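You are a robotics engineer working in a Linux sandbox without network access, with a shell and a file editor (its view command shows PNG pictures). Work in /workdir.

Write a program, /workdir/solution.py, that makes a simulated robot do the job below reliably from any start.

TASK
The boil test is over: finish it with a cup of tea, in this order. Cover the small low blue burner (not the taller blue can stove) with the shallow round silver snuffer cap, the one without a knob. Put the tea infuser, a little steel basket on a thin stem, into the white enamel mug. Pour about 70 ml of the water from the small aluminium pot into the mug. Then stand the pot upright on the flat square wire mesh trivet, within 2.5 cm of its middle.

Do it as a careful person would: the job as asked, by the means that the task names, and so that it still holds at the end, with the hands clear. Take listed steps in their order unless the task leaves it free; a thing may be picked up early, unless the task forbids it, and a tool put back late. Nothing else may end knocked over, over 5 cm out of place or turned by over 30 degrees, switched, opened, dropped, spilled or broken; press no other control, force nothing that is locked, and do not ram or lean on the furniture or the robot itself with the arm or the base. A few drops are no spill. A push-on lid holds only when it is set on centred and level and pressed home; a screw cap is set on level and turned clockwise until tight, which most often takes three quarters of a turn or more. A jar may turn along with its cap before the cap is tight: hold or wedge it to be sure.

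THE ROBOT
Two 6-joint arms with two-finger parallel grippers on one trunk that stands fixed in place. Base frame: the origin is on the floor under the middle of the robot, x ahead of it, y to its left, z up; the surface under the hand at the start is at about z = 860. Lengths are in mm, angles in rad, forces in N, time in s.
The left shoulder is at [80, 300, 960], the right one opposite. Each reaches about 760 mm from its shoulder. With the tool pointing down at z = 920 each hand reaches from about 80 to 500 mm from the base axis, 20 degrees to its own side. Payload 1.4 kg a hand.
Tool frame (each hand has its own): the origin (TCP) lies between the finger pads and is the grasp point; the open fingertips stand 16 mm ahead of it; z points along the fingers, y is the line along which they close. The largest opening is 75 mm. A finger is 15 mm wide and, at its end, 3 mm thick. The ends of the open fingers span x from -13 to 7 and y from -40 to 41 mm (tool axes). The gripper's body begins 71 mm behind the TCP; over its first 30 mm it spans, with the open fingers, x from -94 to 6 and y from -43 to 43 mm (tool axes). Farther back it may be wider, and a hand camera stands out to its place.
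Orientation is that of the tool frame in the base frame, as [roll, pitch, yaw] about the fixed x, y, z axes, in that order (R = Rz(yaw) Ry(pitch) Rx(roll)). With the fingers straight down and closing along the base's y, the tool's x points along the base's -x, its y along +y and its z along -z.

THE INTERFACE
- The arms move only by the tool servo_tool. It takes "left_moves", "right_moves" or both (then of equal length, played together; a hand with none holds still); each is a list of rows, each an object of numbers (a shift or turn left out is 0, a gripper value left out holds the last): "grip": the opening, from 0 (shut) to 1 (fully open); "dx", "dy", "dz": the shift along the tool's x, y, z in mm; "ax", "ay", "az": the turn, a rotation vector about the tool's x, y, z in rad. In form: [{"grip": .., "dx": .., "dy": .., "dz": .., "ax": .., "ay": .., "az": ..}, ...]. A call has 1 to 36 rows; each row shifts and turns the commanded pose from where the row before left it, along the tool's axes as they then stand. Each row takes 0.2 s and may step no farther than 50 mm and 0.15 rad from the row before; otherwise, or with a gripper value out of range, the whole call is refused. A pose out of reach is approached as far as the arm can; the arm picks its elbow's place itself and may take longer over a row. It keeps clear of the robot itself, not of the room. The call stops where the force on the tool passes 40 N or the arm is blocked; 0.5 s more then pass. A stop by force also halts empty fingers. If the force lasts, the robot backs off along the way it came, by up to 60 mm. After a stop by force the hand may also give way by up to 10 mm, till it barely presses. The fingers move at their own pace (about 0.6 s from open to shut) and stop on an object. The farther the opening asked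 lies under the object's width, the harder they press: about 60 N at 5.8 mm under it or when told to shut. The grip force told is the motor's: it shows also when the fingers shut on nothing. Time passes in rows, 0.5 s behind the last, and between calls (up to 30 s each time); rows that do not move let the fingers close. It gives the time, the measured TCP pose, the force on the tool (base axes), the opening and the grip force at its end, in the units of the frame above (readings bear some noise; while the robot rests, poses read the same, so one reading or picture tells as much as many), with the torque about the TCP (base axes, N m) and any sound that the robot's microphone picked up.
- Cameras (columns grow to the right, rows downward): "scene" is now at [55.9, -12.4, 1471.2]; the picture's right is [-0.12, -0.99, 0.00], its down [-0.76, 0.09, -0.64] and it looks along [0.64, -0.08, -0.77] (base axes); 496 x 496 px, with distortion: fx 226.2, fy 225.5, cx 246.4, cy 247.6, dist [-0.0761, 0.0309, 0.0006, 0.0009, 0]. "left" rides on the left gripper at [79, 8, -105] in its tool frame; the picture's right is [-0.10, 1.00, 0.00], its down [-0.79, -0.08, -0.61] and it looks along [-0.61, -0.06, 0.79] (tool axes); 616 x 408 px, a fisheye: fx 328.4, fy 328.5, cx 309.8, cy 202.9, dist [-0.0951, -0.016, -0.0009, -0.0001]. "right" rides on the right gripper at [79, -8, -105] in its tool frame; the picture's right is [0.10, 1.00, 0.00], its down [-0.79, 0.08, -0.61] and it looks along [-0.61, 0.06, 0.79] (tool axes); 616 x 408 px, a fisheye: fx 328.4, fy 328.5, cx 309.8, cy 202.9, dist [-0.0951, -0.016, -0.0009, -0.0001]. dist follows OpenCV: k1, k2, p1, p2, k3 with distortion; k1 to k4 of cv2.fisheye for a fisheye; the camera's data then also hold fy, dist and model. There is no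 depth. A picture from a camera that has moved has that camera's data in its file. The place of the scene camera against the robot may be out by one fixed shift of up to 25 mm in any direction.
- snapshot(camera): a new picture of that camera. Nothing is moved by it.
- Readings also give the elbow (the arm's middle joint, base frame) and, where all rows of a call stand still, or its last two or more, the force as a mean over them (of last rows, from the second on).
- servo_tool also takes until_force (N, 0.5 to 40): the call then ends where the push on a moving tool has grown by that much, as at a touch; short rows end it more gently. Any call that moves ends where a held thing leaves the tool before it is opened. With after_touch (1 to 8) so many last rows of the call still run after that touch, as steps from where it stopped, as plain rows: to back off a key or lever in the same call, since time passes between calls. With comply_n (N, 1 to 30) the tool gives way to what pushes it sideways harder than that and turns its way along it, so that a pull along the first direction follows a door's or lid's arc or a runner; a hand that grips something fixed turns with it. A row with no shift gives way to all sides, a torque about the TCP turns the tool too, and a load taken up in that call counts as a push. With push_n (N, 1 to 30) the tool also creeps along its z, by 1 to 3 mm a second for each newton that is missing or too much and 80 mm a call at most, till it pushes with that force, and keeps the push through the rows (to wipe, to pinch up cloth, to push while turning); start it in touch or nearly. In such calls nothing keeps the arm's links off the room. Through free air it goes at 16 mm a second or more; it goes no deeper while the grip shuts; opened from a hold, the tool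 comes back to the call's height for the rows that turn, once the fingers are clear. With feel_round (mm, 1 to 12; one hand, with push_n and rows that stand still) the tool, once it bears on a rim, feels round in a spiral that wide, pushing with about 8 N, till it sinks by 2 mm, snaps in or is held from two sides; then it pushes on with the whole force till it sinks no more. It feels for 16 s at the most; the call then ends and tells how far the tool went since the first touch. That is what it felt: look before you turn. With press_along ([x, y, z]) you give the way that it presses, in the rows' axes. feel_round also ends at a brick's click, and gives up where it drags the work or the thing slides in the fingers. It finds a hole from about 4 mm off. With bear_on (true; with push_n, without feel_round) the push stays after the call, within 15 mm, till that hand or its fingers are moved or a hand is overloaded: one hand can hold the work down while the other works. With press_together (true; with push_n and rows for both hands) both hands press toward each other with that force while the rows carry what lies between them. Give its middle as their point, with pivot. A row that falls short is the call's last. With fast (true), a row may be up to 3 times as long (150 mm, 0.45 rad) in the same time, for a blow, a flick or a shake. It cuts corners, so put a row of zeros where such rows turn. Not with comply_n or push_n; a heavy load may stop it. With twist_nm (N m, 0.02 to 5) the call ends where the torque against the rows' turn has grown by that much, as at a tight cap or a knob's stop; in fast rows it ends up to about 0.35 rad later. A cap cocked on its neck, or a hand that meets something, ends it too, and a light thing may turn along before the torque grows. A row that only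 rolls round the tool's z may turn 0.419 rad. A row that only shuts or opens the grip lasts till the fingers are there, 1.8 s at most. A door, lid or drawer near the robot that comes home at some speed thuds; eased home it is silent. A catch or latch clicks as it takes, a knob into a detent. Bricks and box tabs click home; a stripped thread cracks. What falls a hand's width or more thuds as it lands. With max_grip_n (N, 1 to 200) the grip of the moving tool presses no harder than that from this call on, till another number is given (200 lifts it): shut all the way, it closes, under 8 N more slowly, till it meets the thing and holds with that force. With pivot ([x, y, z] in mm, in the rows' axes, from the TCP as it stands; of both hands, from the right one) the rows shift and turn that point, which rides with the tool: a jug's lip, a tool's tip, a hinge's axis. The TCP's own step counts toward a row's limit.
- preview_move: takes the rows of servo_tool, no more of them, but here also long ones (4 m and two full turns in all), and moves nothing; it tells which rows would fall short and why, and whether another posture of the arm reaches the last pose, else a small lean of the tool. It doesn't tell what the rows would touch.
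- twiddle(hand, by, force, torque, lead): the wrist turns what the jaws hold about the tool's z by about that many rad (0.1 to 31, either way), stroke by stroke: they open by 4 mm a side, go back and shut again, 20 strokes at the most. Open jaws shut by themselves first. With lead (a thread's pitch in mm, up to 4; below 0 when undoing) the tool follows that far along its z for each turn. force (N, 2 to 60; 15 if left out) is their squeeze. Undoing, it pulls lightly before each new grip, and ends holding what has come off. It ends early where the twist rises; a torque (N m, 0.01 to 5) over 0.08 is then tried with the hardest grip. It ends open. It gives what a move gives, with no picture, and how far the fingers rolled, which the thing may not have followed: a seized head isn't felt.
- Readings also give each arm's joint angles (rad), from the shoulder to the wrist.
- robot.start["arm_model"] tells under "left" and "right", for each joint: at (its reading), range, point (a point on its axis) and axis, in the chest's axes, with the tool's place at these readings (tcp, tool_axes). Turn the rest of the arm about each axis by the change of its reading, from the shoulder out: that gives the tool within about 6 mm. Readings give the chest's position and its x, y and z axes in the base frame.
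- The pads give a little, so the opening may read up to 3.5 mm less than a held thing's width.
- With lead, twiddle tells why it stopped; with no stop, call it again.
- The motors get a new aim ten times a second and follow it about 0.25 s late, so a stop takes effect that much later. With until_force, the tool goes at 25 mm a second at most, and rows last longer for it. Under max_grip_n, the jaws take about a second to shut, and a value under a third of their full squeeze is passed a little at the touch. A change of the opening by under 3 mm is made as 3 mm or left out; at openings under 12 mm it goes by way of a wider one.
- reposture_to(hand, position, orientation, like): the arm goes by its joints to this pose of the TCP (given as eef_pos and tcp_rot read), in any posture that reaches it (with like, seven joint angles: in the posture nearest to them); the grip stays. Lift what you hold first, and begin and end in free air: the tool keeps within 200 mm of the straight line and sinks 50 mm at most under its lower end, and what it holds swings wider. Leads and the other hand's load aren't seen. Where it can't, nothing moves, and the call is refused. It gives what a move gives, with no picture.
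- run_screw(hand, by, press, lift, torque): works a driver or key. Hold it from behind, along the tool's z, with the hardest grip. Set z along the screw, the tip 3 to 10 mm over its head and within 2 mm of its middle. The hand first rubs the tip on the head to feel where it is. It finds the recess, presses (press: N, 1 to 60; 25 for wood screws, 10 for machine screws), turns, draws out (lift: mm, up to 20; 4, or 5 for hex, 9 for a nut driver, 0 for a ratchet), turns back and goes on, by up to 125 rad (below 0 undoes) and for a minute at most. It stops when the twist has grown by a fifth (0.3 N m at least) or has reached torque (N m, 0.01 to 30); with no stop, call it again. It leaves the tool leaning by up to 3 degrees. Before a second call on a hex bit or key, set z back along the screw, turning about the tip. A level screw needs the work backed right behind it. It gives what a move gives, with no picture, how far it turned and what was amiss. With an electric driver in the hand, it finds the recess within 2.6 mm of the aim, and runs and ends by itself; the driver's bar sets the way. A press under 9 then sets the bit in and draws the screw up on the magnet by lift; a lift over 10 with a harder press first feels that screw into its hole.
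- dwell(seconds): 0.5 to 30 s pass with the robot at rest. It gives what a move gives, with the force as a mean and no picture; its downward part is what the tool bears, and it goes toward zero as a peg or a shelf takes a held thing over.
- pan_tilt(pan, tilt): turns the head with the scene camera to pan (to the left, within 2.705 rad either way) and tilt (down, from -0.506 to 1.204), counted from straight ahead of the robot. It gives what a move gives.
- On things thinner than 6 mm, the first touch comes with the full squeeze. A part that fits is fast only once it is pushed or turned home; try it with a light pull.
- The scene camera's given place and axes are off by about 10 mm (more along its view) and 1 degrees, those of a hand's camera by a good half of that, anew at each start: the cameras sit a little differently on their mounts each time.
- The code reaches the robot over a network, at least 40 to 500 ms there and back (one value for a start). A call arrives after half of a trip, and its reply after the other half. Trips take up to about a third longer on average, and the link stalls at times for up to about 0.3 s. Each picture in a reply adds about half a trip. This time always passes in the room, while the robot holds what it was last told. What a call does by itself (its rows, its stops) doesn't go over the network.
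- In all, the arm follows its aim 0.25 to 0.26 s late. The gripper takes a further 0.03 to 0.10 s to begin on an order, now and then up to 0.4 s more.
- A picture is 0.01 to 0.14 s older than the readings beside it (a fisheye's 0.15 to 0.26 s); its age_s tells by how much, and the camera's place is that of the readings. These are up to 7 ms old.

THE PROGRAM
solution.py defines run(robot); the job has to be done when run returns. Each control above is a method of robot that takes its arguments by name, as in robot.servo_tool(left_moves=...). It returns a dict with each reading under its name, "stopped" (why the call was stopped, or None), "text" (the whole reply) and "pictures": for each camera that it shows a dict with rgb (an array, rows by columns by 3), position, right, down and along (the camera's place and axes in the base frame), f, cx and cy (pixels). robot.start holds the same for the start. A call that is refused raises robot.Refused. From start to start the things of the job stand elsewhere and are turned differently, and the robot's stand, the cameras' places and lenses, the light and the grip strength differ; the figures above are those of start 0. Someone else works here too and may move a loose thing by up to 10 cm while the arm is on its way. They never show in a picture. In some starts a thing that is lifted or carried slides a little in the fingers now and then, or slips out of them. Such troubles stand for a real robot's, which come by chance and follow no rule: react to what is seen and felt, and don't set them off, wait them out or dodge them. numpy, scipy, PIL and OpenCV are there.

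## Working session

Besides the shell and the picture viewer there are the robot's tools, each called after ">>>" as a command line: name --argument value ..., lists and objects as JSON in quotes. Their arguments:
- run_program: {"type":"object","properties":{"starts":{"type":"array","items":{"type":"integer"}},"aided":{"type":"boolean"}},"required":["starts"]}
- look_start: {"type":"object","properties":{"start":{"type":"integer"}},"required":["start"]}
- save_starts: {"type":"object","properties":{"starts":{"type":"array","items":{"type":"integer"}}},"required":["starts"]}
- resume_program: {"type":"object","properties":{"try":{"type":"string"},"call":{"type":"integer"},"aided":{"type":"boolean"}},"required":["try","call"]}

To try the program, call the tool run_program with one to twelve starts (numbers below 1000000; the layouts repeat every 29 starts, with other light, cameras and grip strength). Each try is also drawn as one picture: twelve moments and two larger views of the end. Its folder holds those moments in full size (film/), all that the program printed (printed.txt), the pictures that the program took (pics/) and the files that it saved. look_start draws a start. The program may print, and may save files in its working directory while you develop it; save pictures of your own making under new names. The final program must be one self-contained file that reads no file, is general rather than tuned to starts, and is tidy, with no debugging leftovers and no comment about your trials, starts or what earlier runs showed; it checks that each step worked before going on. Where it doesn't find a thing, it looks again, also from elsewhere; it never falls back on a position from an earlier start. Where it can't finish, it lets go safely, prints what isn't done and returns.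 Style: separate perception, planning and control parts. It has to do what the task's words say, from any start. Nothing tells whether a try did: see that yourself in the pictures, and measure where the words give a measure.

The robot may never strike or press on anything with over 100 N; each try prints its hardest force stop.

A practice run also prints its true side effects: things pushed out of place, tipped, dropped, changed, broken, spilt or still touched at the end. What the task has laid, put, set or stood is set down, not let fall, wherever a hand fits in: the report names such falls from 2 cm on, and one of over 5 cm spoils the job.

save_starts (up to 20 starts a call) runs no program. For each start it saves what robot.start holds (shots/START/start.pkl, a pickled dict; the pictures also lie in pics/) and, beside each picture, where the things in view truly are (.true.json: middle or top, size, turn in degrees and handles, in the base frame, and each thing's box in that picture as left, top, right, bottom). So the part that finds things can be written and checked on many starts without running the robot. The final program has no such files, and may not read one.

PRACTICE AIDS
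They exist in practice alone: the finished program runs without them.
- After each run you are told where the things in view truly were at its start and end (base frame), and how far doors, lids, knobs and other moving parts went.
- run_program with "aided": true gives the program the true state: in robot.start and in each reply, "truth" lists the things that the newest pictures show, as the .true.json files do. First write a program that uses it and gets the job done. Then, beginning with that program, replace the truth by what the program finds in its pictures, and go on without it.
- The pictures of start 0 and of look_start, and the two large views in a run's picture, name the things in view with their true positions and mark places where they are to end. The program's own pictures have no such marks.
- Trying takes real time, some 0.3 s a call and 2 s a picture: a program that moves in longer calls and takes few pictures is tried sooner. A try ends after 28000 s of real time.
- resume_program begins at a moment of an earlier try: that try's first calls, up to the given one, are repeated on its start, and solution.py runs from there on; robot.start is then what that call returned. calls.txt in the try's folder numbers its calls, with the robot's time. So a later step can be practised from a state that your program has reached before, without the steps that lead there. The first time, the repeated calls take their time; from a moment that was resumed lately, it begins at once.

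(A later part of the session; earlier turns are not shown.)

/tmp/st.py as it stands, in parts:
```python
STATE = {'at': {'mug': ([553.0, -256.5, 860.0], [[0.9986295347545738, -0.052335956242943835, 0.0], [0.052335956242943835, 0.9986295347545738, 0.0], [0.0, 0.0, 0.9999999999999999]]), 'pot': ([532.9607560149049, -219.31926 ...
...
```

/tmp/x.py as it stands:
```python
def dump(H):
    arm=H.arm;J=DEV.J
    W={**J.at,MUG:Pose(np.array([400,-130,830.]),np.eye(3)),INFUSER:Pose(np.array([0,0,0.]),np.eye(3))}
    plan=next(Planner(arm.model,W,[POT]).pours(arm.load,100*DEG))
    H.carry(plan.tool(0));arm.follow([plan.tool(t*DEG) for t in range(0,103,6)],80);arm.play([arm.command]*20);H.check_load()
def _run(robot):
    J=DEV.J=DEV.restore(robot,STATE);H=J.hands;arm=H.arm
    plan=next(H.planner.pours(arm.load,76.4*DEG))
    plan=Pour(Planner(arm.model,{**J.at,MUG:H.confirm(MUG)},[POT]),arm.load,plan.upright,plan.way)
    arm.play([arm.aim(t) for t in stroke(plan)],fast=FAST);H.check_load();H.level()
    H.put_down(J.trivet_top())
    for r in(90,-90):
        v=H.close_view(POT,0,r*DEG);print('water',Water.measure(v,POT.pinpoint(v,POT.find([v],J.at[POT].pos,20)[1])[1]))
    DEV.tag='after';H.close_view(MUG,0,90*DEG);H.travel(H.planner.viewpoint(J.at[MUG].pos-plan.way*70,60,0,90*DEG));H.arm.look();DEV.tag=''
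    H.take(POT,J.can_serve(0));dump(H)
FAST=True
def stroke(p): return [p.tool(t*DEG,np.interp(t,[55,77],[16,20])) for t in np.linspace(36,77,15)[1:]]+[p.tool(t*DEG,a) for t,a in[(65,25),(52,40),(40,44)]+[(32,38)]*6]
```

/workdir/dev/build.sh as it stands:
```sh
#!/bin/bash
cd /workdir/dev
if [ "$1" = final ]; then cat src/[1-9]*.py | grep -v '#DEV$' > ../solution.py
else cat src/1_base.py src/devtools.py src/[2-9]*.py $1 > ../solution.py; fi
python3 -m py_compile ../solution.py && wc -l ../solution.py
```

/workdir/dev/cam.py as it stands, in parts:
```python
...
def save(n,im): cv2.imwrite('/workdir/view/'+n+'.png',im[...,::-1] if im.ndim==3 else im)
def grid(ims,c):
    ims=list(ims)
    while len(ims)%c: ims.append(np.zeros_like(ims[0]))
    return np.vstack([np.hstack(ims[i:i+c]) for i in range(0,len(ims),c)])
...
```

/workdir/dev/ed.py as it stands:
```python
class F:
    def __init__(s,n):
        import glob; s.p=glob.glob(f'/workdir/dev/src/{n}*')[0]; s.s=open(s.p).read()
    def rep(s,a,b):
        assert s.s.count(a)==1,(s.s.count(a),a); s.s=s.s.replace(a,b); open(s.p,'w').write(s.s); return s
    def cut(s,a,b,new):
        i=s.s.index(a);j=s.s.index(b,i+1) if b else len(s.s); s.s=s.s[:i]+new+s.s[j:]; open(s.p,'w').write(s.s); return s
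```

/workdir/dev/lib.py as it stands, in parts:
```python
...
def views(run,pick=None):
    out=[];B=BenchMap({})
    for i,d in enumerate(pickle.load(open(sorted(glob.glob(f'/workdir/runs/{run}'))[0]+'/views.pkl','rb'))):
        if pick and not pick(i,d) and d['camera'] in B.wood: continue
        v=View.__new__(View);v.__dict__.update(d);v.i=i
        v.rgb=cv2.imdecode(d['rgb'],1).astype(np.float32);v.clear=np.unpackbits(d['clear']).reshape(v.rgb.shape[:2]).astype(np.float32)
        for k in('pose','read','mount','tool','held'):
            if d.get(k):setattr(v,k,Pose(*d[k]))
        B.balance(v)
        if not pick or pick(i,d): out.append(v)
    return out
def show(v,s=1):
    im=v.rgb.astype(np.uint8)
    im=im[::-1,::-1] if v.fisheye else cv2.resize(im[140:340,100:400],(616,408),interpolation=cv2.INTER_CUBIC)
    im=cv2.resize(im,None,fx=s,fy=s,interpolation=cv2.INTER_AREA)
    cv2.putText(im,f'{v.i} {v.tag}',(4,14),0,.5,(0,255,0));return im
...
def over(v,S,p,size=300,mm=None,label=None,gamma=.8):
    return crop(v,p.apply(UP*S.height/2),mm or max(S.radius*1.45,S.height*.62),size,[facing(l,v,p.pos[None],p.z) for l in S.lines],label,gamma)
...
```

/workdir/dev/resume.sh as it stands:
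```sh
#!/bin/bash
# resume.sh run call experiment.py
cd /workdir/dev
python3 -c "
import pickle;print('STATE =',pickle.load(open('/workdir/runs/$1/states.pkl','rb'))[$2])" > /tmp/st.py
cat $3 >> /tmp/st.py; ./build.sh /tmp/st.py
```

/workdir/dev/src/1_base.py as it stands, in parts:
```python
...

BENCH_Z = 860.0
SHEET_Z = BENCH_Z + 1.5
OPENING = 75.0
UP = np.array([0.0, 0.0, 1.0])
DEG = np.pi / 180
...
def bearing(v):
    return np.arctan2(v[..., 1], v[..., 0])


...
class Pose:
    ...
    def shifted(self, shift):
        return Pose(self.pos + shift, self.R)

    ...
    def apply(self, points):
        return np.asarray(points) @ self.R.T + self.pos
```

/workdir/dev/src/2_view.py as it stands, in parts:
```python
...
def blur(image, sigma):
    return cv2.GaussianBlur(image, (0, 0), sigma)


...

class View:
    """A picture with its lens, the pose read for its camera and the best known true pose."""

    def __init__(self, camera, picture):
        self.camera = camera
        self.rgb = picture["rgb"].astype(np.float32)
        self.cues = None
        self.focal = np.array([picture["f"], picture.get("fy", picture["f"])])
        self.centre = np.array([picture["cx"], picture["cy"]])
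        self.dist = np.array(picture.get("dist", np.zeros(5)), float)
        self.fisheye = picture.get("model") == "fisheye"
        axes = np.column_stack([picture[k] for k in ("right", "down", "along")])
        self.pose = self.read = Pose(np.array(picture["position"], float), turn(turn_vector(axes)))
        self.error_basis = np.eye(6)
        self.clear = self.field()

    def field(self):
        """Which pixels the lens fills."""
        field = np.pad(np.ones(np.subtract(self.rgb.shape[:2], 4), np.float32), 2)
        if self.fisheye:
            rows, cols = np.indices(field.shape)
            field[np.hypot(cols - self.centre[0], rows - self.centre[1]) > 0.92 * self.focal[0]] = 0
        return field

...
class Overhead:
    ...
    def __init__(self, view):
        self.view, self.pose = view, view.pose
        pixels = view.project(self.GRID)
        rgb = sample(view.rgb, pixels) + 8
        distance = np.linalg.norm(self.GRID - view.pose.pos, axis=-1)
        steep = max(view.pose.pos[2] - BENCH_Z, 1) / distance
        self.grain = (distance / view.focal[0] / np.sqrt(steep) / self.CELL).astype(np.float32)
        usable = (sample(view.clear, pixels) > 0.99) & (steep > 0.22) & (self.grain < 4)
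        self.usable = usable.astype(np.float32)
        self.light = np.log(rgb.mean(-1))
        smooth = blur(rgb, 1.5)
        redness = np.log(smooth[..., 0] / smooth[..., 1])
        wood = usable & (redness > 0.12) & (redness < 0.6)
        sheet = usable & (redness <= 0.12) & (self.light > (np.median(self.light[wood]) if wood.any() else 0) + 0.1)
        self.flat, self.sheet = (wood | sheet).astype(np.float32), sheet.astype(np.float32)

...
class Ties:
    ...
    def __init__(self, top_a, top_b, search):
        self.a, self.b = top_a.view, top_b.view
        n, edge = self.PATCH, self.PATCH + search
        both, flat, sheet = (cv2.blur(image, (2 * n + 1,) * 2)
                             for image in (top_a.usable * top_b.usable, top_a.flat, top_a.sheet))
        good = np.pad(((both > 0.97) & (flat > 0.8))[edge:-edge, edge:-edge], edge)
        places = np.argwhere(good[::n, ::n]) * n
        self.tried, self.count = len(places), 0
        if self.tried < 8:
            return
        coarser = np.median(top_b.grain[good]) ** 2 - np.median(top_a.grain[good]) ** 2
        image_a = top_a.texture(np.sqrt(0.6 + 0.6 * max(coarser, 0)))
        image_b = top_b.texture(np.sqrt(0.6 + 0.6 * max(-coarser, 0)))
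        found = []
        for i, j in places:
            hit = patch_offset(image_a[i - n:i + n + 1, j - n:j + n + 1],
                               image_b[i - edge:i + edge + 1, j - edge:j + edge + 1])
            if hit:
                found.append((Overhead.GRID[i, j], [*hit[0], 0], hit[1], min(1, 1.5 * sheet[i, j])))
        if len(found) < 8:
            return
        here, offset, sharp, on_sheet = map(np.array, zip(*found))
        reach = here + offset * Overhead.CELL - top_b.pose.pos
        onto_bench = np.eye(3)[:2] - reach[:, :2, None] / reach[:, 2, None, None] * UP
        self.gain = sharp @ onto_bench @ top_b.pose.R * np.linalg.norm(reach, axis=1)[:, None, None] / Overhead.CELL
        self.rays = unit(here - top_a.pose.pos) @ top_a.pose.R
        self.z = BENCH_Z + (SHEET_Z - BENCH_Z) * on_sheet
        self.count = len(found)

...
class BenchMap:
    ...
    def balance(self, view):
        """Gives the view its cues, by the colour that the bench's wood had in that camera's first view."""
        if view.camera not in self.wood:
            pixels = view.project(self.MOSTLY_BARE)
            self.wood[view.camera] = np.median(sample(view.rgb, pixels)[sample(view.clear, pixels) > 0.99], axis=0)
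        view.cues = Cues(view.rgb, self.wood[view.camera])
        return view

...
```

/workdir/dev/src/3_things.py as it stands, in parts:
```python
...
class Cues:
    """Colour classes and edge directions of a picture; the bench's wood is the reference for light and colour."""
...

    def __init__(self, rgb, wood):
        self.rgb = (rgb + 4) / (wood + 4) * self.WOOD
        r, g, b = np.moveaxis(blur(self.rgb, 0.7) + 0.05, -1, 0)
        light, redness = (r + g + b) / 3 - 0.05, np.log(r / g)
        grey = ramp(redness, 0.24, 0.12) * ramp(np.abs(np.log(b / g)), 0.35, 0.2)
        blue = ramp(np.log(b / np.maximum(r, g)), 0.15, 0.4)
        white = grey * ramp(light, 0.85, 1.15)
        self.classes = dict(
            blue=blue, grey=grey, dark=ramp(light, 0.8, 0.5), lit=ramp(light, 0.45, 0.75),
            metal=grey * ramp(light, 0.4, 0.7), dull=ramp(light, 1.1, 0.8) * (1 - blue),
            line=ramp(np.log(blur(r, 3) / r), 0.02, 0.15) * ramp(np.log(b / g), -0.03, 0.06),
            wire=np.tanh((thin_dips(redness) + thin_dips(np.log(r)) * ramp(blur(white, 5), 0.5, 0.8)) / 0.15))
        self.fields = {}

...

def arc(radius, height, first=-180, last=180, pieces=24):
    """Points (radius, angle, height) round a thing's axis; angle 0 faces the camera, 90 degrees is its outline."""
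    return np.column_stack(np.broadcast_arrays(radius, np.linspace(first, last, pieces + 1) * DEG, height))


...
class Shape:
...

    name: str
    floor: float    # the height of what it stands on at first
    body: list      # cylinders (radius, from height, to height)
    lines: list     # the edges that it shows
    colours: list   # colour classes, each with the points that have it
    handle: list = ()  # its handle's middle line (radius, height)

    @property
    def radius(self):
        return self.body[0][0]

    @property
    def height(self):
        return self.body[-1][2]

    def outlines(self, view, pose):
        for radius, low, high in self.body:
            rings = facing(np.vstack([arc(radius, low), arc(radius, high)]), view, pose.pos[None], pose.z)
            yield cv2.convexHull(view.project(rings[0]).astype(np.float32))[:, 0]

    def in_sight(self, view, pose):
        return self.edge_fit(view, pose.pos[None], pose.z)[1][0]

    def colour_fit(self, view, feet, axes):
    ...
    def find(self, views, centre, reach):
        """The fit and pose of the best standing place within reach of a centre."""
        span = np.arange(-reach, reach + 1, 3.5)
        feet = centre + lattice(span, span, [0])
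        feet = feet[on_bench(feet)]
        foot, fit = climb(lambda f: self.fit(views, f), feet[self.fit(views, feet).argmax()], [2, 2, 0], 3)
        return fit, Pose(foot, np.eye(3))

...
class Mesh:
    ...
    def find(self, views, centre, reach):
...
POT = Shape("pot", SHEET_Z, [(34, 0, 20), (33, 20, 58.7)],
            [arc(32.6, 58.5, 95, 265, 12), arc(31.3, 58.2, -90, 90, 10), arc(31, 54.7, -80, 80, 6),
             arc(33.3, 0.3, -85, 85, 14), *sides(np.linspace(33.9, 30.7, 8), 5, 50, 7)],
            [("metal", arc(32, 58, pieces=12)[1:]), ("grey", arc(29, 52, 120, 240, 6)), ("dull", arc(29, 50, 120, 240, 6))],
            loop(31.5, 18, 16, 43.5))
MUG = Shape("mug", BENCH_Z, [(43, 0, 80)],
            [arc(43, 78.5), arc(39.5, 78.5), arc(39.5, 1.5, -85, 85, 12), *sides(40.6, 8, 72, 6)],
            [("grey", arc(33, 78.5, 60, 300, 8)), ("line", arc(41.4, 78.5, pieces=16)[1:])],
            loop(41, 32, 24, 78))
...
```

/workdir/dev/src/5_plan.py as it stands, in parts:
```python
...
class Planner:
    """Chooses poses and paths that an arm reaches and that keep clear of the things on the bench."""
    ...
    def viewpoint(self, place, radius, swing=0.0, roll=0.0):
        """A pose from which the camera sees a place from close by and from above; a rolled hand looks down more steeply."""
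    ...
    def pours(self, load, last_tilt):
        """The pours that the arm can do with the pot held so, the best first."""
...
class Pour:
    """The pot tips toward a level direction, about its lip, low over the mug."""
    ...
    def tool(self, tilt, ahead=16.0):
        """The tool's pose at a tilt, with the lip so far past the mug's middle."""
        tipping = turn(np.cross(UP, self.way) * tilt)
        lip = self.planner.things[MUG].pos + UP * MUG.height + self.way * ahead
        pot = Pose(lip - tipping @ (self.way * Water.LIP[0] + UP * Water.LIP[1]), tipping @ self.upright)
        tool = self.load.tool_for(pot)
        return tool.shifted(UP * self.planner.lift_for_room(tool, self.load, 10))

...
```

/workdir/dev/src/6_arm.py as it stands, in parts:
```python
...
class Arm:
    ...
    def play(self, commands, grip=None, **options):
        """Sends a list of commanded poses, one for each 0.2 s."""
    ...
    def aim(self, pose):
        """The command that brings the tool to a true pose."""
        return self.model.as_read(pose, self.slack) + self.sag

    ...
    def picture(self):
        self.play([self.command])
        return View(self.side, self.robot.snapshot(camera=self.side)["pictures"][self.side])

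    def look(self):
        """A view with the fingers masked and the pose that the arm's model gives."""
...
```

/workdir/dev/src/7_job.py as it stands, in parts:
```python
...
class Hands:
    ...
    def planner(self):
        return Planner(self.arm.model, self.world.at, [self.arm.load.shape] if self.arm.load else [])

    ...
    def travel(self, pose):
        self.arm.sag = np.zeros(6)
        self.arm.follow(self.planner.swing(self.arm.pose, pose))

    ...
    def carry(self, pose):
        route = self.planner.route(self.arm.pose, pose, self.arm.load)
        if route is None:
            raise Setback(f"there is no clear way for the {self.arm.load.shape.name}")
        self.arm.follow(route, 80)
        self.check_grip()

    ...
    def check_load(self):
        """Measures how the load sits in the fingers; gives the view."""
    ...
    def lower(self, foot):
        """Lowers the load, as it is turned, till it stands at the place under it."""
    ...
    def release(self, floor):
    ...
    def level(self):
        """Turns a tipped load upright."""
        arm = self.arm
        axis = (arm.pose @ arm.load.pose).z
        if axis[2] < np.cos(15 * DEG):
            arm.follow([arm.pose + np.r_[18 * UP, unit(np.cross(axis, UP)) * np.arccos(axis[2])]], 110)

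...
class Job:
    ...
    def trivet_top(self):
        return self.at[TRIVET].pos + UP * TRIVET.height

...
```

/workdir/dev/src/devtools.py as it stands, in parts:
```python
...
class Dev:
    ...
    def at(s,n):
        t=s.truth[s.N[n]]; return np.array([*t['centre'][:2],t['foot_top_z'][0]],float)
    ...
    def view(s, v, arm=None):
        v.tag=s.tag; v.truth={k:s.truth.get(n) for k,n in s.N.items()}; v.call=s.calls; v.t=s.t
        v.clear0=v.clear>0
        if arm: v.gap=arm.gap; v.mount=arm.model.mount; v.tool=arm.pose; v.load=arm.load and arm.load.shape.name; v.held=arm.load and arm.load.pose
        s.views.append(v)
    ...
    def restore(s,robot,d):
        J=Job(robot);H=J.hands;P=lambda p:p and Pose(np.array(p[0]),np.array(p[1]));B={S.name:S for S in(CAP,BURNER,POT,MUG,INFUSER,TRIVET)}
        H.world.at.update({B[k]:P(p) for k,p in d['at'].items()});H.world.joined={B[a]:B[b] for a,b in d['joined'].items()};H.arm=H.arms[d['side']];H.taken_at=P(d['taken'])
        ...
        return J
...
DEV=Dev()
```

>>> run_program --starts '[1,4,8,12,20,47,22,10]' --aided true

```text
start 1: the simulator could not run this start; take another

start 4: the program ran to its end; ended at 823 s after 254 calls; force stops 0; side effects: spilled 20 ml or g; something was spilt; picture: runs/028_start4/film.png
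truly, at the start (base frame, mm): silver snuffer cap middle [626.0, 174.0, 871.0], turned -172.0 degrees; small blue burner middle [628.0, 45.0, 873.0], turned -80.0 degrees; steel tea infuser middle [382.0, 184.0, 912.0], turned -81.0 degrees; enamel mug middle [440.0, -160.0, 900.0], turned -108.0 degrees; aluminium pot middle [720.0, -56.0, 891.0], turned -17.0 degrees; mesh trivet top top [495.0, 30.0, 862.0], turned -90.0 degrees; square mesh trivet middle [495.0, 30.0, 861.0], turned -90.0 degrees; lighter trigger middle [617.0, 490.0, 881.0], slid to -0.0 (shut 0.0, open 3.0); scale power button middle [669.0, -182.0, 876.0], slid to -0.0 (shut 0.0, open 2.0); scale tare button middle [693.0, -265.0, 876.0], slid to -0.0 (shut 0.0, open 2.0); green long lighter middle [619.0, 463.0, 870.0], turned -86.0 degrees; teaspoon middle [605.0, -500.0, 867.0], turned -87.0 degrees; white bottle cap middle [740.0, -345.0, 867.0], turned -90.0 degrees; black digital scale middle [736.0, -207.0, 869.0], turned -74.0 degrees; aluminium pot lid middle [745.0, 405.0, 870.0], turned -90.0 degrees; stopwatch start button middle [717.0, 492.0, 878.0], slid to -0.0 (shut 0.0, open 2.0)
truly, at the end (base frame, mm): silver snuffer cap middle [629.0, 44.0, 879.0], turned 177.0 degrees; small blue burner middle [628.0, 45.0, 873.0], turned -80.0 degrees; steel tea infuser middle [435.0, -153.0, 916.0], turned -116.0 degrees; enamel mug middle [441.0, -160.0, 900.0], turned -108.0 degrees; aluminium pot middle [502.0, 38.0, 891.0], turned -33.0 degrees; mesh trivet top top [495.0, 30.0, 862.0], turned -90.0 degrees; teaspoon middle [605.0, -500.0, 867.0], turned -87.0 degrees; lighter trigger middle [617.0, 490.0, 881.0], slid to -0.0 (shut 0.0, open 3.0); green long lighter middle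 [619.0, 463.0, 870.0], turned -86.0 degrees; sponge middle [640.0, -665.0, 876.0]; scale tare button middle [693.0, -265.0, 876.0], slid to -0.0 (shut 0.0, open 2.0)
truly, parts that move: lighter trigger slides from 0 (shut) to 3 (open) mm: -0 at the start, -0 to -0 on the way, -0 at the end; scale power button slides from 0 (shut) to 2 (open) mm: -0 at the start, -0 to -0 on the way, -0 at the end; scale tare button slides from 0 (shut) to 2 (open) mm: -0 at the start, -0 to -0 on the way, -0 at the end; stopwatch start button slides from 0 (shut) to 2 (open) mm: -0 at the start, -0 to -0 on the way, -0 at the end

start 8: the program did not end by itself; ended at 501 s after 130 calls; force stops 0; side effects: tea infuser is still touched; picture: runs/028_start8/film.png
truly, at the start (base frame, mm): silver snuffer cap middle [644.0, 91.0, 871.0], turned 91.0 degrees; small blue burner middle [610.0, -7.0, 873.0], turned 22.0 degrees; steel tea infuser middle [493.0, 218.0, 912.0], turned 159.0 degrees; enamel mug middle [423.0, -235.0, 900.0], turned -154.0 degrees; aluminium pot middle [757.0, -93.0, 891.0], turned 20.0 degrees; mesh trivet top top [495.0, -20.0, 862.0], turned -90.0 degrees; scale power button middle [669.0, -232.0, 876.0], slid to -0.0 (shut 0.0, open 2.0); scale tare button middle [693.0, -315.0, 876.0], slid to -0.0 (shut 0.0, open 2.0); black digital scale middle [736.0, -257.0, 869.0], turned -74.0 degrees; white bottle cap middle [740.0, -395.0, 867.0], turned -90.0 degrees; green long lighter middle [619.0, 413.0, 870.0], turned -86.0 degrees; square mesh trivet middle [495.0, -20.0, 861.0], turned -90.0 degrees; teaspoon middle [605.0, -550.0, 867.0], turned -87.0 degrees; aluminium heat sheet middle [694.0, -20.0, 861.0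], turned -90.0 degrees; stopwatch start button middle [717.0, 442.0, 878.0], slid to -0.0 (shut 0.0, open 2.0); aluminium pot lid middle [745.0, 355.0, 870.0], turned -90.0 degrees
truly, at the end (base frame, mm): silver snuffer cap middle [610.0, -7.0, 879.0], turned 75.0 degrees; small blue burner middle [610.0, -7.0, 873.0], turned 22.0 degrees; steel tea infuser middle [425.0, -228.0, 917.0], turned 120.0 degrees; enamel mug middle [422.0, -235.0, 900.0], turned -154.0 degrees; aluminium pot middle [757.0, -93.0, 891.0], turned 20.0 degrees; mesh trivet top top [495.0, -20.0, 862.0], turned -90.0 degrees; square mesh trivet middle [495.0, -20.0, 861.0], turned -90.0 degrees; scale power button middle [669.0, -232.0, 876.0], slid to -0.0 (shut 0.0, open 2.0); scale tare button middle [693.0, -315.0, 876.0], slid to -0.0 (shut 0.0, open 2.0); black digital scale middle [736.0, -257.0, 869.0], turned -74.0 degrees; aluminium heat sheet middle [694.0, -20.0, 861.0], turned -90.0 degrees; lighter trigger middle [617.0, 440.0, 881.0], slid to -0.0 (shut 0.0, open 3.0); white bottle cap middle [740.0, -395.0, 867.0], turned -90.0 degrees; green long lighter middle [619.0, 413.0, 870.0], turned -86.0 degrees; teaspoon middle [605.0, -550.0, 867.0], turned -87.0 degrees; small mesh pot stand middle [739.0, 18.0, 880.0], turned -62.0 degrees
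truly, parts that move: scale power button slides from 0 (shut) to 2 (open) mm: -0 at the start, -0 to -0 on the way, -0 at the end; scale tare button slides from 0 (shut) to 2 (open) mm: -0 at the start, -0 to -0 on the way, -0 at the end; stopwatch start button slides from 0 (shut) to 2 (open) mm: -0 at the start, -0 to -0 on the way, -0 at the end; lighter trigger slides from 0 (shut) to 3 (open) mm: -0 at the start, -0 to -0 on the way, -0 at the end; stopwatch reset button slides from 0 (shut) to 2 (open) mm: -0 at the start, -0 to -0 on the way, -0 at the end

start 12: the program did not end by itself; ended at 736 s after 225 calls; force stops 0; side effects: pot is still touched; picture: runs/028_start12/film.png
truly, at the start (base frame, mm): silver snuffer cap middle [718.0, 174.0, 871.0], turned -71.0 degrees; small blue burner middle [677.0, 38.0, 873.0], turned 7.0 degrees; steel tea infuser middle [605.0, 0.0, 912.0], turned 113.0 degrees; enamel mug middle [498.0, -242.0, 900.0], turned -170.0 degrees; aluminium pot middle [678.0, -67.0, 891.0], turned 89.0 degrees; mesh trivet top top [545.0, 30.0, 862.0], turned -90.0 degrees; square mesh trivet middle [545.0, 30.0, 861.0], turned -90.0 degrees; lighter trigger middle [667.0, 490.0, 881.0], slid to -0.0 (shut 0.0, open 3.0); green long lighter middle [669.0, 463.0, 870.0], turned -86.0 degrees; aluminium pot lid middle [795.0, 405.0, 870.0], turned -90.0 degrees; teaspoon middle [655.0, -500.0, 867.0], turned -87.0 degrees; stopwatch start button middle [767.0, 492.0, 878.0], slid to -0.0 (shut 0.0, open 2.0); aluminium heat sheet middle [744.0, 30.0, 861.0], turned -90.0 degrees; stopwatch reset button middle [772.0, 515.0, 878.0], slid to -0.0 (shut 0.0, open 2.0); scale tare button middle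 [743.0, -265.0, 876.0], slid to -0.0 (shut 0.0, open 2.0); grey stopwatch middle [785.0, 500.0, 868.0], turned -102.0 degrees
truly, at the end (base frame, mm): silver snuffer cap middle [677.0, 37.0, 879.0], turned -91.0 degrees; small blue burner middle [677.0, 38.0, 873.0], turned 7.0 degrees; steel tea infuser middle [513.0, -240.0, 916.0], turned 92.0 degrees; enamel mug middle [498.0, -242.0, 900.0], turned -170.0 degrees; aluminium pot middle [493.0, -228.0, 1000.0], turned 72.0 degrees; mesh trivet top top [545.0, 30.0, 862.0], turned -90.0 degrees; scale power button middle [719.0, -182.0, 876.0], slid to -0.0 (shut 0.0, open 2.0); square mesh trivet middle [545.0, 30.0, 861.0], turned -90.0 degrees; black digital scale middle [786.0, -207.0, 869.0], turned -74.0 degrees; white bottle cap middle [790.0, -345.0, 867.0], turned -90.0 degrees; teaspoon middle [655.0, -500.0, 867.0], turned -87.0 degrees; aluminium heat sheet middle [744.0, 29.0, 861.0], turned -90.0 degrees; lighter trigger middle [667.0, 490.0, 881.0], slid to -0.0 (shut 0.0, open 3.0); green long lighter middle [669.0, 463.0, 870.0], turned -86.0 degrees; dark weighing dish middle [903.0, -181.0, 875.0], turned -90.0 degrees; small mesh pot stand middle [789.0, 68.0, 880.0], turned -62.0 degrees
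truly, parts that move: lighter trigger slides from 0 (shut) to 3 (open) mm: -0 at the start, -0 to -0 on the way, -0 at the end; stopwatch start button slides from 0 (shut) to 2 (open) mm: -0 at the start, -0 to -0 on the way, -0 at the end; stopwatch reset button slides from 0 (shut) to 2 (open) mm: -0 at the start, -0 to -0 on the way, -0 at the end; scale tare button slides from 0 (shut) to 2 (open) mm: -0 at the start, -0 to -0 on the way, -0 at the end; scale power button slides from 0 (shut) to 2 (open) mm: -0 at the start, -0 to -0 on the way, -0 at the end

start 20: the program ran to its end; ended at 500 s after 151 calls; force stops 0; side effects: none; picture: runs/028_start20/film.png
truly, at the start (base frame, mm): silver snuffer cap middle [710.0, 168.0, 871.0], turned 115.0 degrees; small blue burner middle [696.0, 71.0, 873.0], turned 174.0 degrees; steel tea infuser middle [473.0, 160.0, 912.0], turned 150.0 degrees; enamel mug middle [550.0, -205.0, 900.0], turned -154.0 degrees; aluminium pot middle [697.0, -47.0, 891.0], turned 178.0 degrees; mesh trivet top top [545.0, 30.0, 862.0], turned -90.0 degrees; square mesh trivet middle [545.0, 30.0, 861.0], turned -90.0 degrees; lighter trigger middle [667.0, 490.0, 881.0], slid to -0.0 (shut 0.0, open 3.0); scale power button middle [719.0, -182.0, 876.0], slid to -0.0 (shut 0.0, open 2.0); green long lighter middle [669.0, 463.0, 870.0], turned -86.0 degrees; teaspoon middle [655.0, -500.0, 867.0], turned -87.0 degrees; scale tare button middle [743.0, -265.0, 876.0], slid to -0.0 (shut 0.0, open 2.0); white bottle cap middle [790.0, -345.0, 867.0], turned -90.0 degrees; black digital scale middle [786.0, -207.0, 869.0], turned -74.0 degrees; aluminium pot lid middle [795.0, 405.0, 870.0], turned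 -90.0 degrees; stopwatch start button middle [767.0, 492.0, 878.0], slid to -0.0 (shut 0.0, open 2.0)
truly, at the end (base frame, mm): silver snuffer cap middle [598.0, 180.0, 870.0], turned 86.0 degrees; small blue burner middle [696.0, 71.0, 873.0], turned 174.0 degrees; steel tea infuser middle [385.0, 15.0, 912.0], turned 129.0 degrees; enamel mug middle [550.0, -205.0, 900.0], turned -154.0 degrees; aluminium pot middle [697.0, -47.0, 891.0], turned 178.0 degrees; mesh trivet top top [545.0, 30.0, 862.0], turned -90.0 degrees; teaspoon middle [655.0, -500.0, 867.0], turned -87.0 degrees; green long lighter middle [669.0, 463.0, 870.0], turned -86.0 degrees
truly, parts that move: lighter trigger slides from 0 (shut) to 3 (open) mm: -0 at the start, -0 to -0 on the way, -0 at the end; scale power button slides from 0 (shut) to 2 (open) mm: -0 at the start, -0 to -0 on the way, -0 at the end; scale tare button slides from 0 (shut) to 2 (open) mm: -0 at the start, -0 to -0 on the way, -0 at the end; stopwatch start button slides from 0 (shut) to 2 (open) mm: -0 at the start, -0 to -0 on the way, -0 at the end; stopwatch reset button slides from 0 (shut) to 2 (open) mm: -0 at the start, -0 to -0 on the way, -0 at the end

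start 47: the program ran to its end; ended at 739 s after 260 calls; force stops 0; side effects: none; picture: runs/028_start47/film.png
truly, at the start (base frame, mm): silver snuffer cap middle [722.0, 185.0, 871.0], turned -174.0 degrees; small blue burner middle [673.0, 79.0, 873.0], turned 167.0 degrees; steel tea infuser middle [602.0, 106.0, 912.0], turned 148.0 degrees; enamel mug middle [560.0, -246.0, 900.0], turned -11.0 degrees; aluminium pot middle [670.0, -31.0, 891.0], turned -125.0 degrees; mesh trivet top top [545.0, 30.0, 862.0], turned -90.0 degrees; square mesh trivet middle [545.0, 30.0, 861.0], turned -90.0 degrees; lighter trigger middle [667.0, 490.0, 881.0], slid to -0.0 (shut 0.0, open 3.0); green long lighter middle [669.0, 463.0, 870.0], turned -86.0 degrees; teaspoon middle [655.0, -500.0, 867.0], turned -87.0 degrees; scale power button middle [719.0, -182.0, 876.0], slid to -0.0 (shut 0.0, open 2.0); scale tare button middle [743.0, -265.0, 876.0], slid to -0.0 (shut 0.0, open 2.0); white bottle cap middle [790.0, -345.0, 867.0], turned -90.0 degrees; black digital scale middle [786.0, -207.0, 869.0], turned -74.0 degrees; aluminium pot lid middle [795.0, 405.0, 870.0], turned -90.0 degrees; stopwatch start button middle [767.0, 492.0, 878.0], slid to -0.0 (shut 0.0, open 2.0)
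truly, at the end (base frame, mm): silver snuffer cap middle [673.0, 79.0, 879.0], turned 179.0 degrees; small blue burner middle [673.0, 79.0, 873.0], turned 167.0 degrees; steel tea infuser middle [527.0, -246.0, 916.0], turned 89.0 degrees; enamel mug middle [560.0, -246.0, 900.0], turned -11.0 degrees; aluminium pot middle [551.0, 27.0, 891.0], turned -115.0 degrees; mesh trivet top top [545.0, 30.0, 862.0], turned -90.0 degrees; lighter trigger middle [667.0, 490.0, 881.0], slid to -0.0 (shut 0.0, open 3.0); teaspoon middle [655.0, -500.0, 867.0], turned -87.0 degrees; green long lighter middle [669.0, 463.0, 870.0], turned -86.0 degrees
truly, parts that move: lighter trigger slides from 0 (shut) to 3 (open) mm: -0 at the start, -0 to -0 on the way, -0 at the end; scale power button slides from 0 (shut) to 2 (open) mm: -0 at the start, -0 to -0 on the way, -0 at the end; scale tare button slides from 0 (shut) to 2 (open) mm: -0 at the start, -0 to -0 on the way, -0 at the end; stopwatch start button slides from 0 (shut) to 2 (open) mm: -0 at the start, -0 to -0 on the way, -0 at the end; thermometer power button slides from 0 (shut) to 2 (open) mm: -0 at the start, -0 to -0 on the way, -0 at the end; thermometer unit button slides from 0 (shut) to 2 (open) mm: -0 at the start, -0 to -0 on the way, -0 at the end

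start 22: the program did not end by itself; ended at 177 s after 82 calls; force stops 0; side effects: snuffer is still touched; picture: runs/028_start22/film.png
truly, at the start (base frame, mm): silver snuffer cap middle [654.0, 182.0, 871.0], turned 54.0 degrees; small blue burner middle [642.0, 92.0, 873.0], turned -96.0 degrees; steel tea infuser middle [481.0, 157.0, 912.0], turned 77.0 degrees; enamel mug middle [421.0, -77.0, 900.0], turned 78.0 degrees; aluminium pot middle [669.0, -54.0, 891.0], turned -23.0 degrees; mesh trivet top top [495.0, 30.0, 862.0], turned -90.0 degrees; square mesh trivet middle [495.0, 30.0, 861.0], turned -90.0 degrees; scale power button middle [669.0, -182.0, 876.0], slid to -0.0 (shut 0.0, open 2.0); scale tare button middle [693.0, -265.0, 876.0], slid to -0.0 (shut 0.0, open 2.0); green long lighter middle [619.0, 463.0, 870.0], turned -86.0 degrees; teaspoon middle [605.0, -500.0, 867.0], turned -87.0 degrees; white bottle cap middle [740.0, -345.0, 867.0], turned -90.0 degrees; black digital scale middle [736.0, -207.0, 869.0], turned -74.0 degrees; aluminium pot lid middle [745.0, 405.0, 870.0], turned -90.0 degrees; stopwatch start button middle [717.0, 492.0, 878.0], slid to -0.0 (shut 0.0, open 2.0); stopwatch reset button middle [722.0, 515.0, 878.0], slid to -0.0 (shut 0.0, open 2.0)
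truly, at the end (base frame, mm): silver snuffer cap middle [642.0, 91.0, 903.0], turned 79.0 degrees; small blue burner middle [642.0, 92.0, 873.0], turned -96.0 degrees; steel tea infuser middle [481.0, 157.0, 912.0], turned 77.0 degrees; enamel mug middle [421.0, -77.0, 900.0], turned 78.0 degrees; aluminium pot middle [669.0, -54.0, 891.0], turned -23.0 degrees; mesh trivet top top [495.0, 30.0, 862.0], turned -90.0 degrees; aluminium heat sheet middle [694.0, 29.0, 861.0], turned -90.0 degrees; small mesh pot stand middle [739.0, 68.0, 880.0], turned -62.0 degrees; square mesh trivet middle [495.0, 30.0, 861.0], turned -90.0 degrees; flat brown burner middle [815.0, 135.0, 867.0], turned -30.0 degrees; tall blue can stove middle [882.0, 166.0, 885.0], turned -78.0 degrees; small measuring cup middle [795.0, 305.0, 880.0], turned -70.0 degrees; clear water bottle middle [852.0, -71.0, 958.0], turned -90.0 degrees; scale power button middle [669.0, -182.0, 876.0], slid to -0.0 (shut 0.0, open 2.0); braided probe lead middle [863.0, -88.0, 937.0]; thermometer probe middle [856.0, -78.0, 981.0], turned -90.0 degrees
truly, parts that move: scale power button slides from 0 (shut) to 2 (open) mm: -0 at the start, -0 to -0 on the way, -0 at the end; scale tare button slides from 0 (shut) to 2 (open) mm: -0 at the start, -0 to -0 on the way, -0 at the end; stopwatch start button slides from 0 (shut) to 2 (open) mm: -0 at the start, -0 to -0 on the way, -0 at the end; stopwatch reset button slides from 0 (shut) to 2 (open) mm: -0 at the start, -0 to -0 on the way, -0 at the end; lighter trigger slides from 0 (shut) to 3 (open) mm: -0 at the start, -0 to -0 on the way, -0 at the end

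start 10: the simulator could not run this start; take another
```

```bash
cd /workdir/dev && python3 sm.py 028
```

```text
## 028_start1 search unlocated 0 mount
  
## 028_start10 search unlocated 0 mount
  
## 028_start12 search unlocated 0 mount
  
## 028_start20 search 0.62 0.73 0.82 0.65 0.69 0.76 unlocated 0 mount 0.97 0.96
  shift cap [680. 160. 860.] cap c46 left l54 s0 (13,14,36) r.72 shift cap [620. 160. 860.] cap c79 left l46 s0 (24,24,8) r.70[-5,0,0] shift infuser [400. 0. 860.] infuser c123 left l28 s0 (24,24,0) r.74 Not done: cover the burner; put the infuser into the mug; pour the water and stand the pot on the trivet (ther
## 028_start22 search unlocated 0 mount
  
## 028_start4 search 0.61 0.66 0.78 0.65 0.58 0.76 unlocated 0 mount 0.98 0.99
  cap c46 left l44 s0 (24,24,6) r.77[7,-1,0] c.92 END [2.01 -0.75 8.] bur 0.00
  infuser c97 right l38 s0 (24,24,10) r.77 END 0.73
  w0.40 90.1 w0.57 94.7 w0.50 87.0 w0.55 101.6 pot c153 right l66 s35 (6,7,48) r.63 pour c194 37.5 81.2 way -33 hand 22 c.36[-10,-6,0] w0.35 22.2 w0.38 20.5 w0.25 25.5 w0.46 33.1 w0.24 35.6 w0.39 35.6 END tri 0.72 [0 -4] [3.13 6.06 2.] POURED 58
## 028_start47 search 0.71 0.76 0.72 0.64 0.54 0.80 unlocated 0 mount 0.98 0.98
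  shift infuser [400. 0. 860.] infuser c49 left l38 s0 (24,24,10) r.57 cap c80 left l50 s0 (24,14,20) r.69 c.78 END [1.52 0.85 8.] bur 0.00
  infuser c129 right l30 s0 (24,24,2) r.74 END 0.79
  w0.55 94.7 w0.54 90.9 w0.40 97.8 w0.55 94.7 pot c183 right l54 s0 (24,24,8) r.64 pour c209 36.7 79.7 way 81 hand 37 c.63 w0.45 23.9 w0.29 23.9 w0.36 22.2 w0.59 28.9 END tri 0.69 [0 1] [1.85 -0.16 2.] POURED 71
## 028_start8 search unlocated 0 mount
  
```

```bash
cd /workdir/dev && for s in 8 12 22 1; do tail -c 300 ../runs/028_start$s/printed.txt; echo "--$s"; done; dmesg 2>/dev/null | tail -3; cat /sys/fs/cgroup/memory.events /sys/fs/cgroup/memory.peak 2>/dev/null | tr '\n' ' '; sed -n '/^pick pot/,/down/p' ../runs/028_start4/log.txt | sed 's/  */ /g' | cut -c1-130; cat > t1.py <<'E'
from lib import *
V=views('028_start4',lambda i,d:d.get('load')=='pot' or d['tag']=='after')
save('a',grid([show(v,.8) for v in V[1:6]+V[-1:]],3))
E
python3 t1.py
```

```text
--8
--12
--22
--1
pick pot c153 right lean 66 swing 35 (6, 7, 48)
 settle 13.2 4.7 [-1.1 -0.1 -0.9] 0.4 sag 14.3
 v31 ready 0.63 [-1.87 -1.05 -0.7 ] vs truth [ -7.9 -12.3 -0.8] tilt 0.0/0
 settle -20.3 -7.0 [ 0.6 -0.1 0.1] 0.3 sag -7.5
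 settle -2.5 -2.3 -1.7 -1.9 -2.1 -1.8 [ 0.5 -1.3 -1.4] 0.1 sag -17.3
 shut 63.0 [-0.76 1.21 1.34] lag [ -0.62 -4.82 -19.11] vs truth [ -4.9 -14.3 -0.8] tilt 0.0/0
 settle 11.7 11.1 8.4 9.4 [-0.1 -0. 2.4] 0.4 sag 15.2
 v32 load 0.48 gap 63.0 [0.5 0.1 2. 0. 0. ] vs truth [ -3.4 -11.3 1.1] tilt 0.4/0
 settle -4.8 0.3 [ 0.1 -0.4 0.2] 0.6 sag 11.7
 v33 load 0.58 gap 63.0 [ 1. 0.5 -1.1 0. 0. ] vs truth [-10.6 -5.3 2.5] tilt 0.4/1
 v33 mug 0.30 sight 0.7 wide 0.33 [12 4] | tri 0.46 [0 0]
 settle 4.2 [-0.2 0. -0.7] 0.6 sag 15.1
 v34 load 0.57 gap 63.0 [-1.3 -0.6 1.9 0. 0. ] vs truth [-8.8 -4.8 2.4] tilt 0.2/1
 v34 mug 0.03 sight 0.7 wide 0.33 [16 16] | tri 0.49 [0 0]
 settle -4.7 [-0.8 -0.9 -2.6] 0.3 sag 11.4
 v35 load 0.61 gap 63.0 [0. 0.1 0. 0. 0. ] vs truth [-7.6 -6.5 1.2] tilt 0.3/1
 v35 snu 0.62 [-2 -2] | tri 0.57 [ 0 -2]
pour c194 37.5 81.2 way -33 hand 22
 settle -3.8 -2.6 [-0.8 0.1 -1.5] 0.4 sag 6.2
 v36 load 0.56 gap 63.0 [ 0.8 -0. 0. 0. 0. ] vs truth [-7.5 -6.8 1.9] tilt 37.2/36
 confirm 0.36 [-9.84 -6.43 0.43] vs truth [-6.3 -7.1 0.4] tilt 0.0/0
 settle 4.2 [ 0. -0.4 1.6] 0.5 sag 9.6
 v37 load 0.56 gap 63.0 [ 0.1 -0.4 -0.4 0. 0. ] vs truth [-9.7 -5.4 1.6] tilt 36.8/36
 settle -6.3 [-0.4 0.3 -2.5] 0.7 sag 4.5
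 v38 load 0.61 gap 63.0 [ 0.2 0.6 -0.7 0. 0. ] vs truth [-7.6 -6. -1.1] tilt 0.6/2
 v38 tri 0.69 [-4 -4]
 settle [ 0.1 -0.2 -2.6] 0.5 sag 4.5
 v39 load 0.60 gap 63.0 [ 0.1 0.1 -0.4 0. 0. ] vs truth [-7.7 -7.7 -0.9] tilt 0.4/2
 v39 tri 0.71 [-4 -4]
 settle -1.9 -1.5 [ 0.8 -0.7 0.7] 0.2 sag 1.9
 settle 1.2 1.1 0.4 [-0.9 0.3 0.6] 0.2 sag 4.0
 settle [ 0.5 -1. -0.9] 0.3 sag 4.0
 down [-0.54 0.95 -0.13] lag [0.55 2.26 3.04]
```

View /workdir/view/a.png

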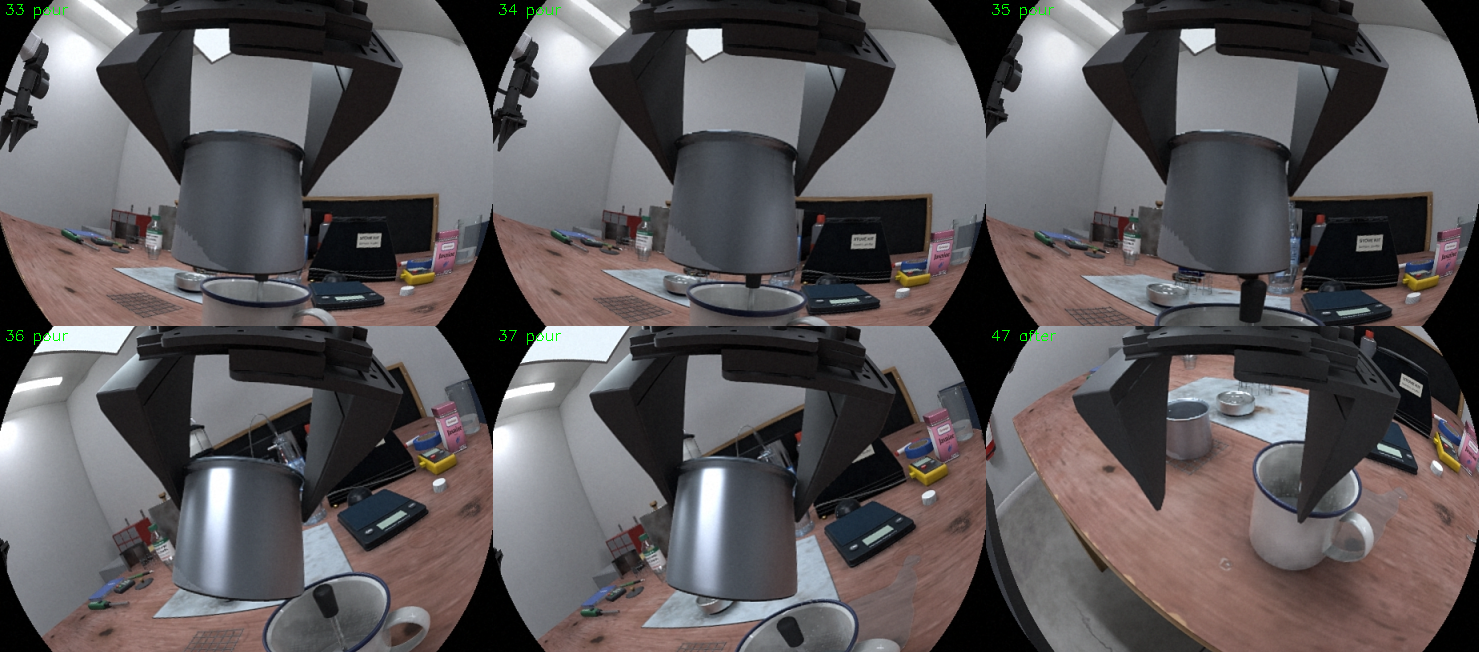

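```bash
cd /workdir/dev && ls ../runs/023*/film ../runs/024*/film | tr '\n' ' '; sed -n '194,207p' ../runs/028_start4/calls.txt | tr '\n' ';'; echo; ls ../runs/028_start4/pics | wc -l; tail -3 ../runs/028_start22/calls.txt; ls -la ../runs/028_start22 | awk '{print $5,$8,$9}' | tr '\n' ';'; free -m | head -2; cat > t1.py <<'E'
from lib import *
import resource
V=views('028_start4');print(len(V),resource.getrusage(0).ru_maxrss//1024)
t=time.time();POT.find(V[1:11],np.array([560,0,861.5]),460);print(resource.getrusage(0).ru_maxrss//1024,time.time()-t)
L=pickle.load(open('/workdir/runs/028_start4/lag.pkl','rb'))
for side,C,q,t,load,call,lag,pos in L:
    if 200<call<206 and len(C)>15: print(call,lag);print((np.array(C)[[0,4,8,12,14,15,16,17,18]]/DEG).round())
E
python3 t1.py
```

```text
../runs/023_start25/film: 00_0s.png 01_24s.png 02_51s.png 03_71s.png 04_103s.png 05_131s.png 06_168s.png 07_209s.png 08_261s.png 09_309s.png 10_386s.png 11_454s.png  ../runs/024_start25/film: 00_436s.png 01_436s.png 02_436s.png 03_460s.png 04_460s.png 05_460s.png 06_460s.png 07_460s.png 08_460s.png 09_462s.png 10_462s.png 11_462s.png 194 643.2 s snapshot;195 645.4 s servo_tool;196 650.6 s servo_tool;197 653.4 s servo_tool;198 655.5 s servo_tool;199 657.8 s servo_tool;200 658.9 s servo_tool;201 659.4 s snapshot;202 662.7 s servo_tool;203 664.9 s servo_tool;204 670.6 s servo_tool;205 671.8 s servo_tool;206 672.2 s snapshot;207 675.8 s servo_tool;
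106
80 172.5 s snapshot
81 176.7 s servo_tool
82 177.2 s snapshot
  ;4096 14:16 .;4096 13:58 ..;1698 1970 calls.txt;4096 14:16 film;1151625 1970 film.png;0 13:58 log.txt;4096 14:14 pics;0 13:58 printed.txt;89923 13:58 solution.py;               total        used        free      shared  buff/cache   available
Mem:            3984         334        3555          13         315        3650
48 824
904 3.5466670989990234
204 [1.82 1.32 5.79]
[[ 10.  -3. 108.  26.  61.  18.]
 [  7.   4. 102.  33.  53.  20.]
 [  4.  11.  94.  42.  45.  21.]
 [  1.  20.  86.  51.  38.  21.]
 [  0.  24.  82.  57.  35.  21.]
 [  2.  17.  88.  48.  41.  21.]
 [  3.  11.  90.  42.  49.  18.]
 [  6.   4.  97.  34.  56.  16.]
 [  9.  -2. 104.  27.  62.  15.]]
```

```bash
cd /workdir/dev && python3 - <<'E'
from ed import F
f=F(2)
f.rep('''class View:
''','''@dataclass(eq=False)
class Photo:
    rgb: np.ndarray
    wood: np.ndarray = None  # the colour that the bench's wood has in it


class View:
''')
f.rep('''        self.rgb = picture["rgb"].astype(np.float32)
        self.cues = None
''','''        self.photo = Photo(picture["rgb"])
''')
f.rep('''    def field(self):''','''    @property
    def rgb(self):
        return self.photo.rgb.astype(np.float32)

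    @property
    def cues(self):
        return recent_cues(self.photo)

    def field(self):''')
f.rep("view.cues = Cues(view.rgb, self.wood[view.camera])","view.photo.wood = self.wood[view.camera]").rep("Gives the view its cues, by the colour that","Tells the view the colour that")
f.rep("self.flat, self.sheet = (wood | sheet).astype(np.float32), sheet.astype(np.float32)","self.flat, self.sheet = wood | sheet, sheet")
f.rep("cv2.blur(image, (2 * n + 1,) * 2)","cv2.blur(image.astype(np.float32), (2 * n + 1,) * 2)")
f=F(3)
f.rep('''    def __init__(self, rgb, wood):
        self.rgb = (rgb + 4) / (wood + 4) * self.WOOD''','''    def __init__(self, photo):
        self.rgb = (photo.rgb.astype(np.float32) + 4) / (photo.wood + 4) * self.WOOD''')
f.rep('''def arc(radius''','''@lru_cache(maxsize=10)
def recent_cues(photo):
    return Cues(photo)


def arc(radius''')
F(1).rep("BENCH_Z = 860.0\n","cv2.setNumThreads(1)\n\nBENCH_Z = 860.0\n")
s=open('lib.py').read()
s=s.replace("v.rgb=cv2.imdecode(d['rgb'],1).astype(np.float32);","v.photo=Photo(cv2.imdecode(d['rgb'],1));")
open('lib.py','w').write(s)
E
cat > x5.py <<'E'
def _run(robot):
    J=DEV.J=DEV.restore(robot,STATE);H=J.hands;arm=H.arm
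    plan=next(H.planner.pours(arm.load,81.2*DEG));print(bearing(plan.way)/DEG)
    plan=Pour(Planner(arm.model,{**J.at,MUG:J.at[MUG].shifted([-9.84,-6.43,.43])},[POT]),arm.load,plan.upright,plan.way)
    S=stroke();print([round((plan.tool(t*DEG,a)@arm.load.pose).apply(plan.upright.T@(plan.way*31.5+UP*58.3))[2]-940) for t,a in S])
    arm.play([arm.aim(plan.tool(t*DEG,a)) for t,a in S],fast=True);H.check_load();H.level()
    H.carry(H.over(J.trivet_top()));H.lower(J.trivet_top());H.release(862)
    DEV.tag='after'
    for k in(-1,1): H.travel(H.planner.viewpoint(J.at[MUG].pos+k*plan.way*70,110));H.arm.look()
def stroke(): return [(t,np.interp(t,[37.5,47],[16,A])) for t in np.linspace(37.5,81.2,16)[1:]]+[(69,A+5),(56,A+22),(44,44)]+[(36,38)]*6
E
echo "A=3" | cat x5.py - > /tmp/x.py; ./resume.sh 028_start4 202 /tmp/x.py
```

```text
1868 ../solution.py
```

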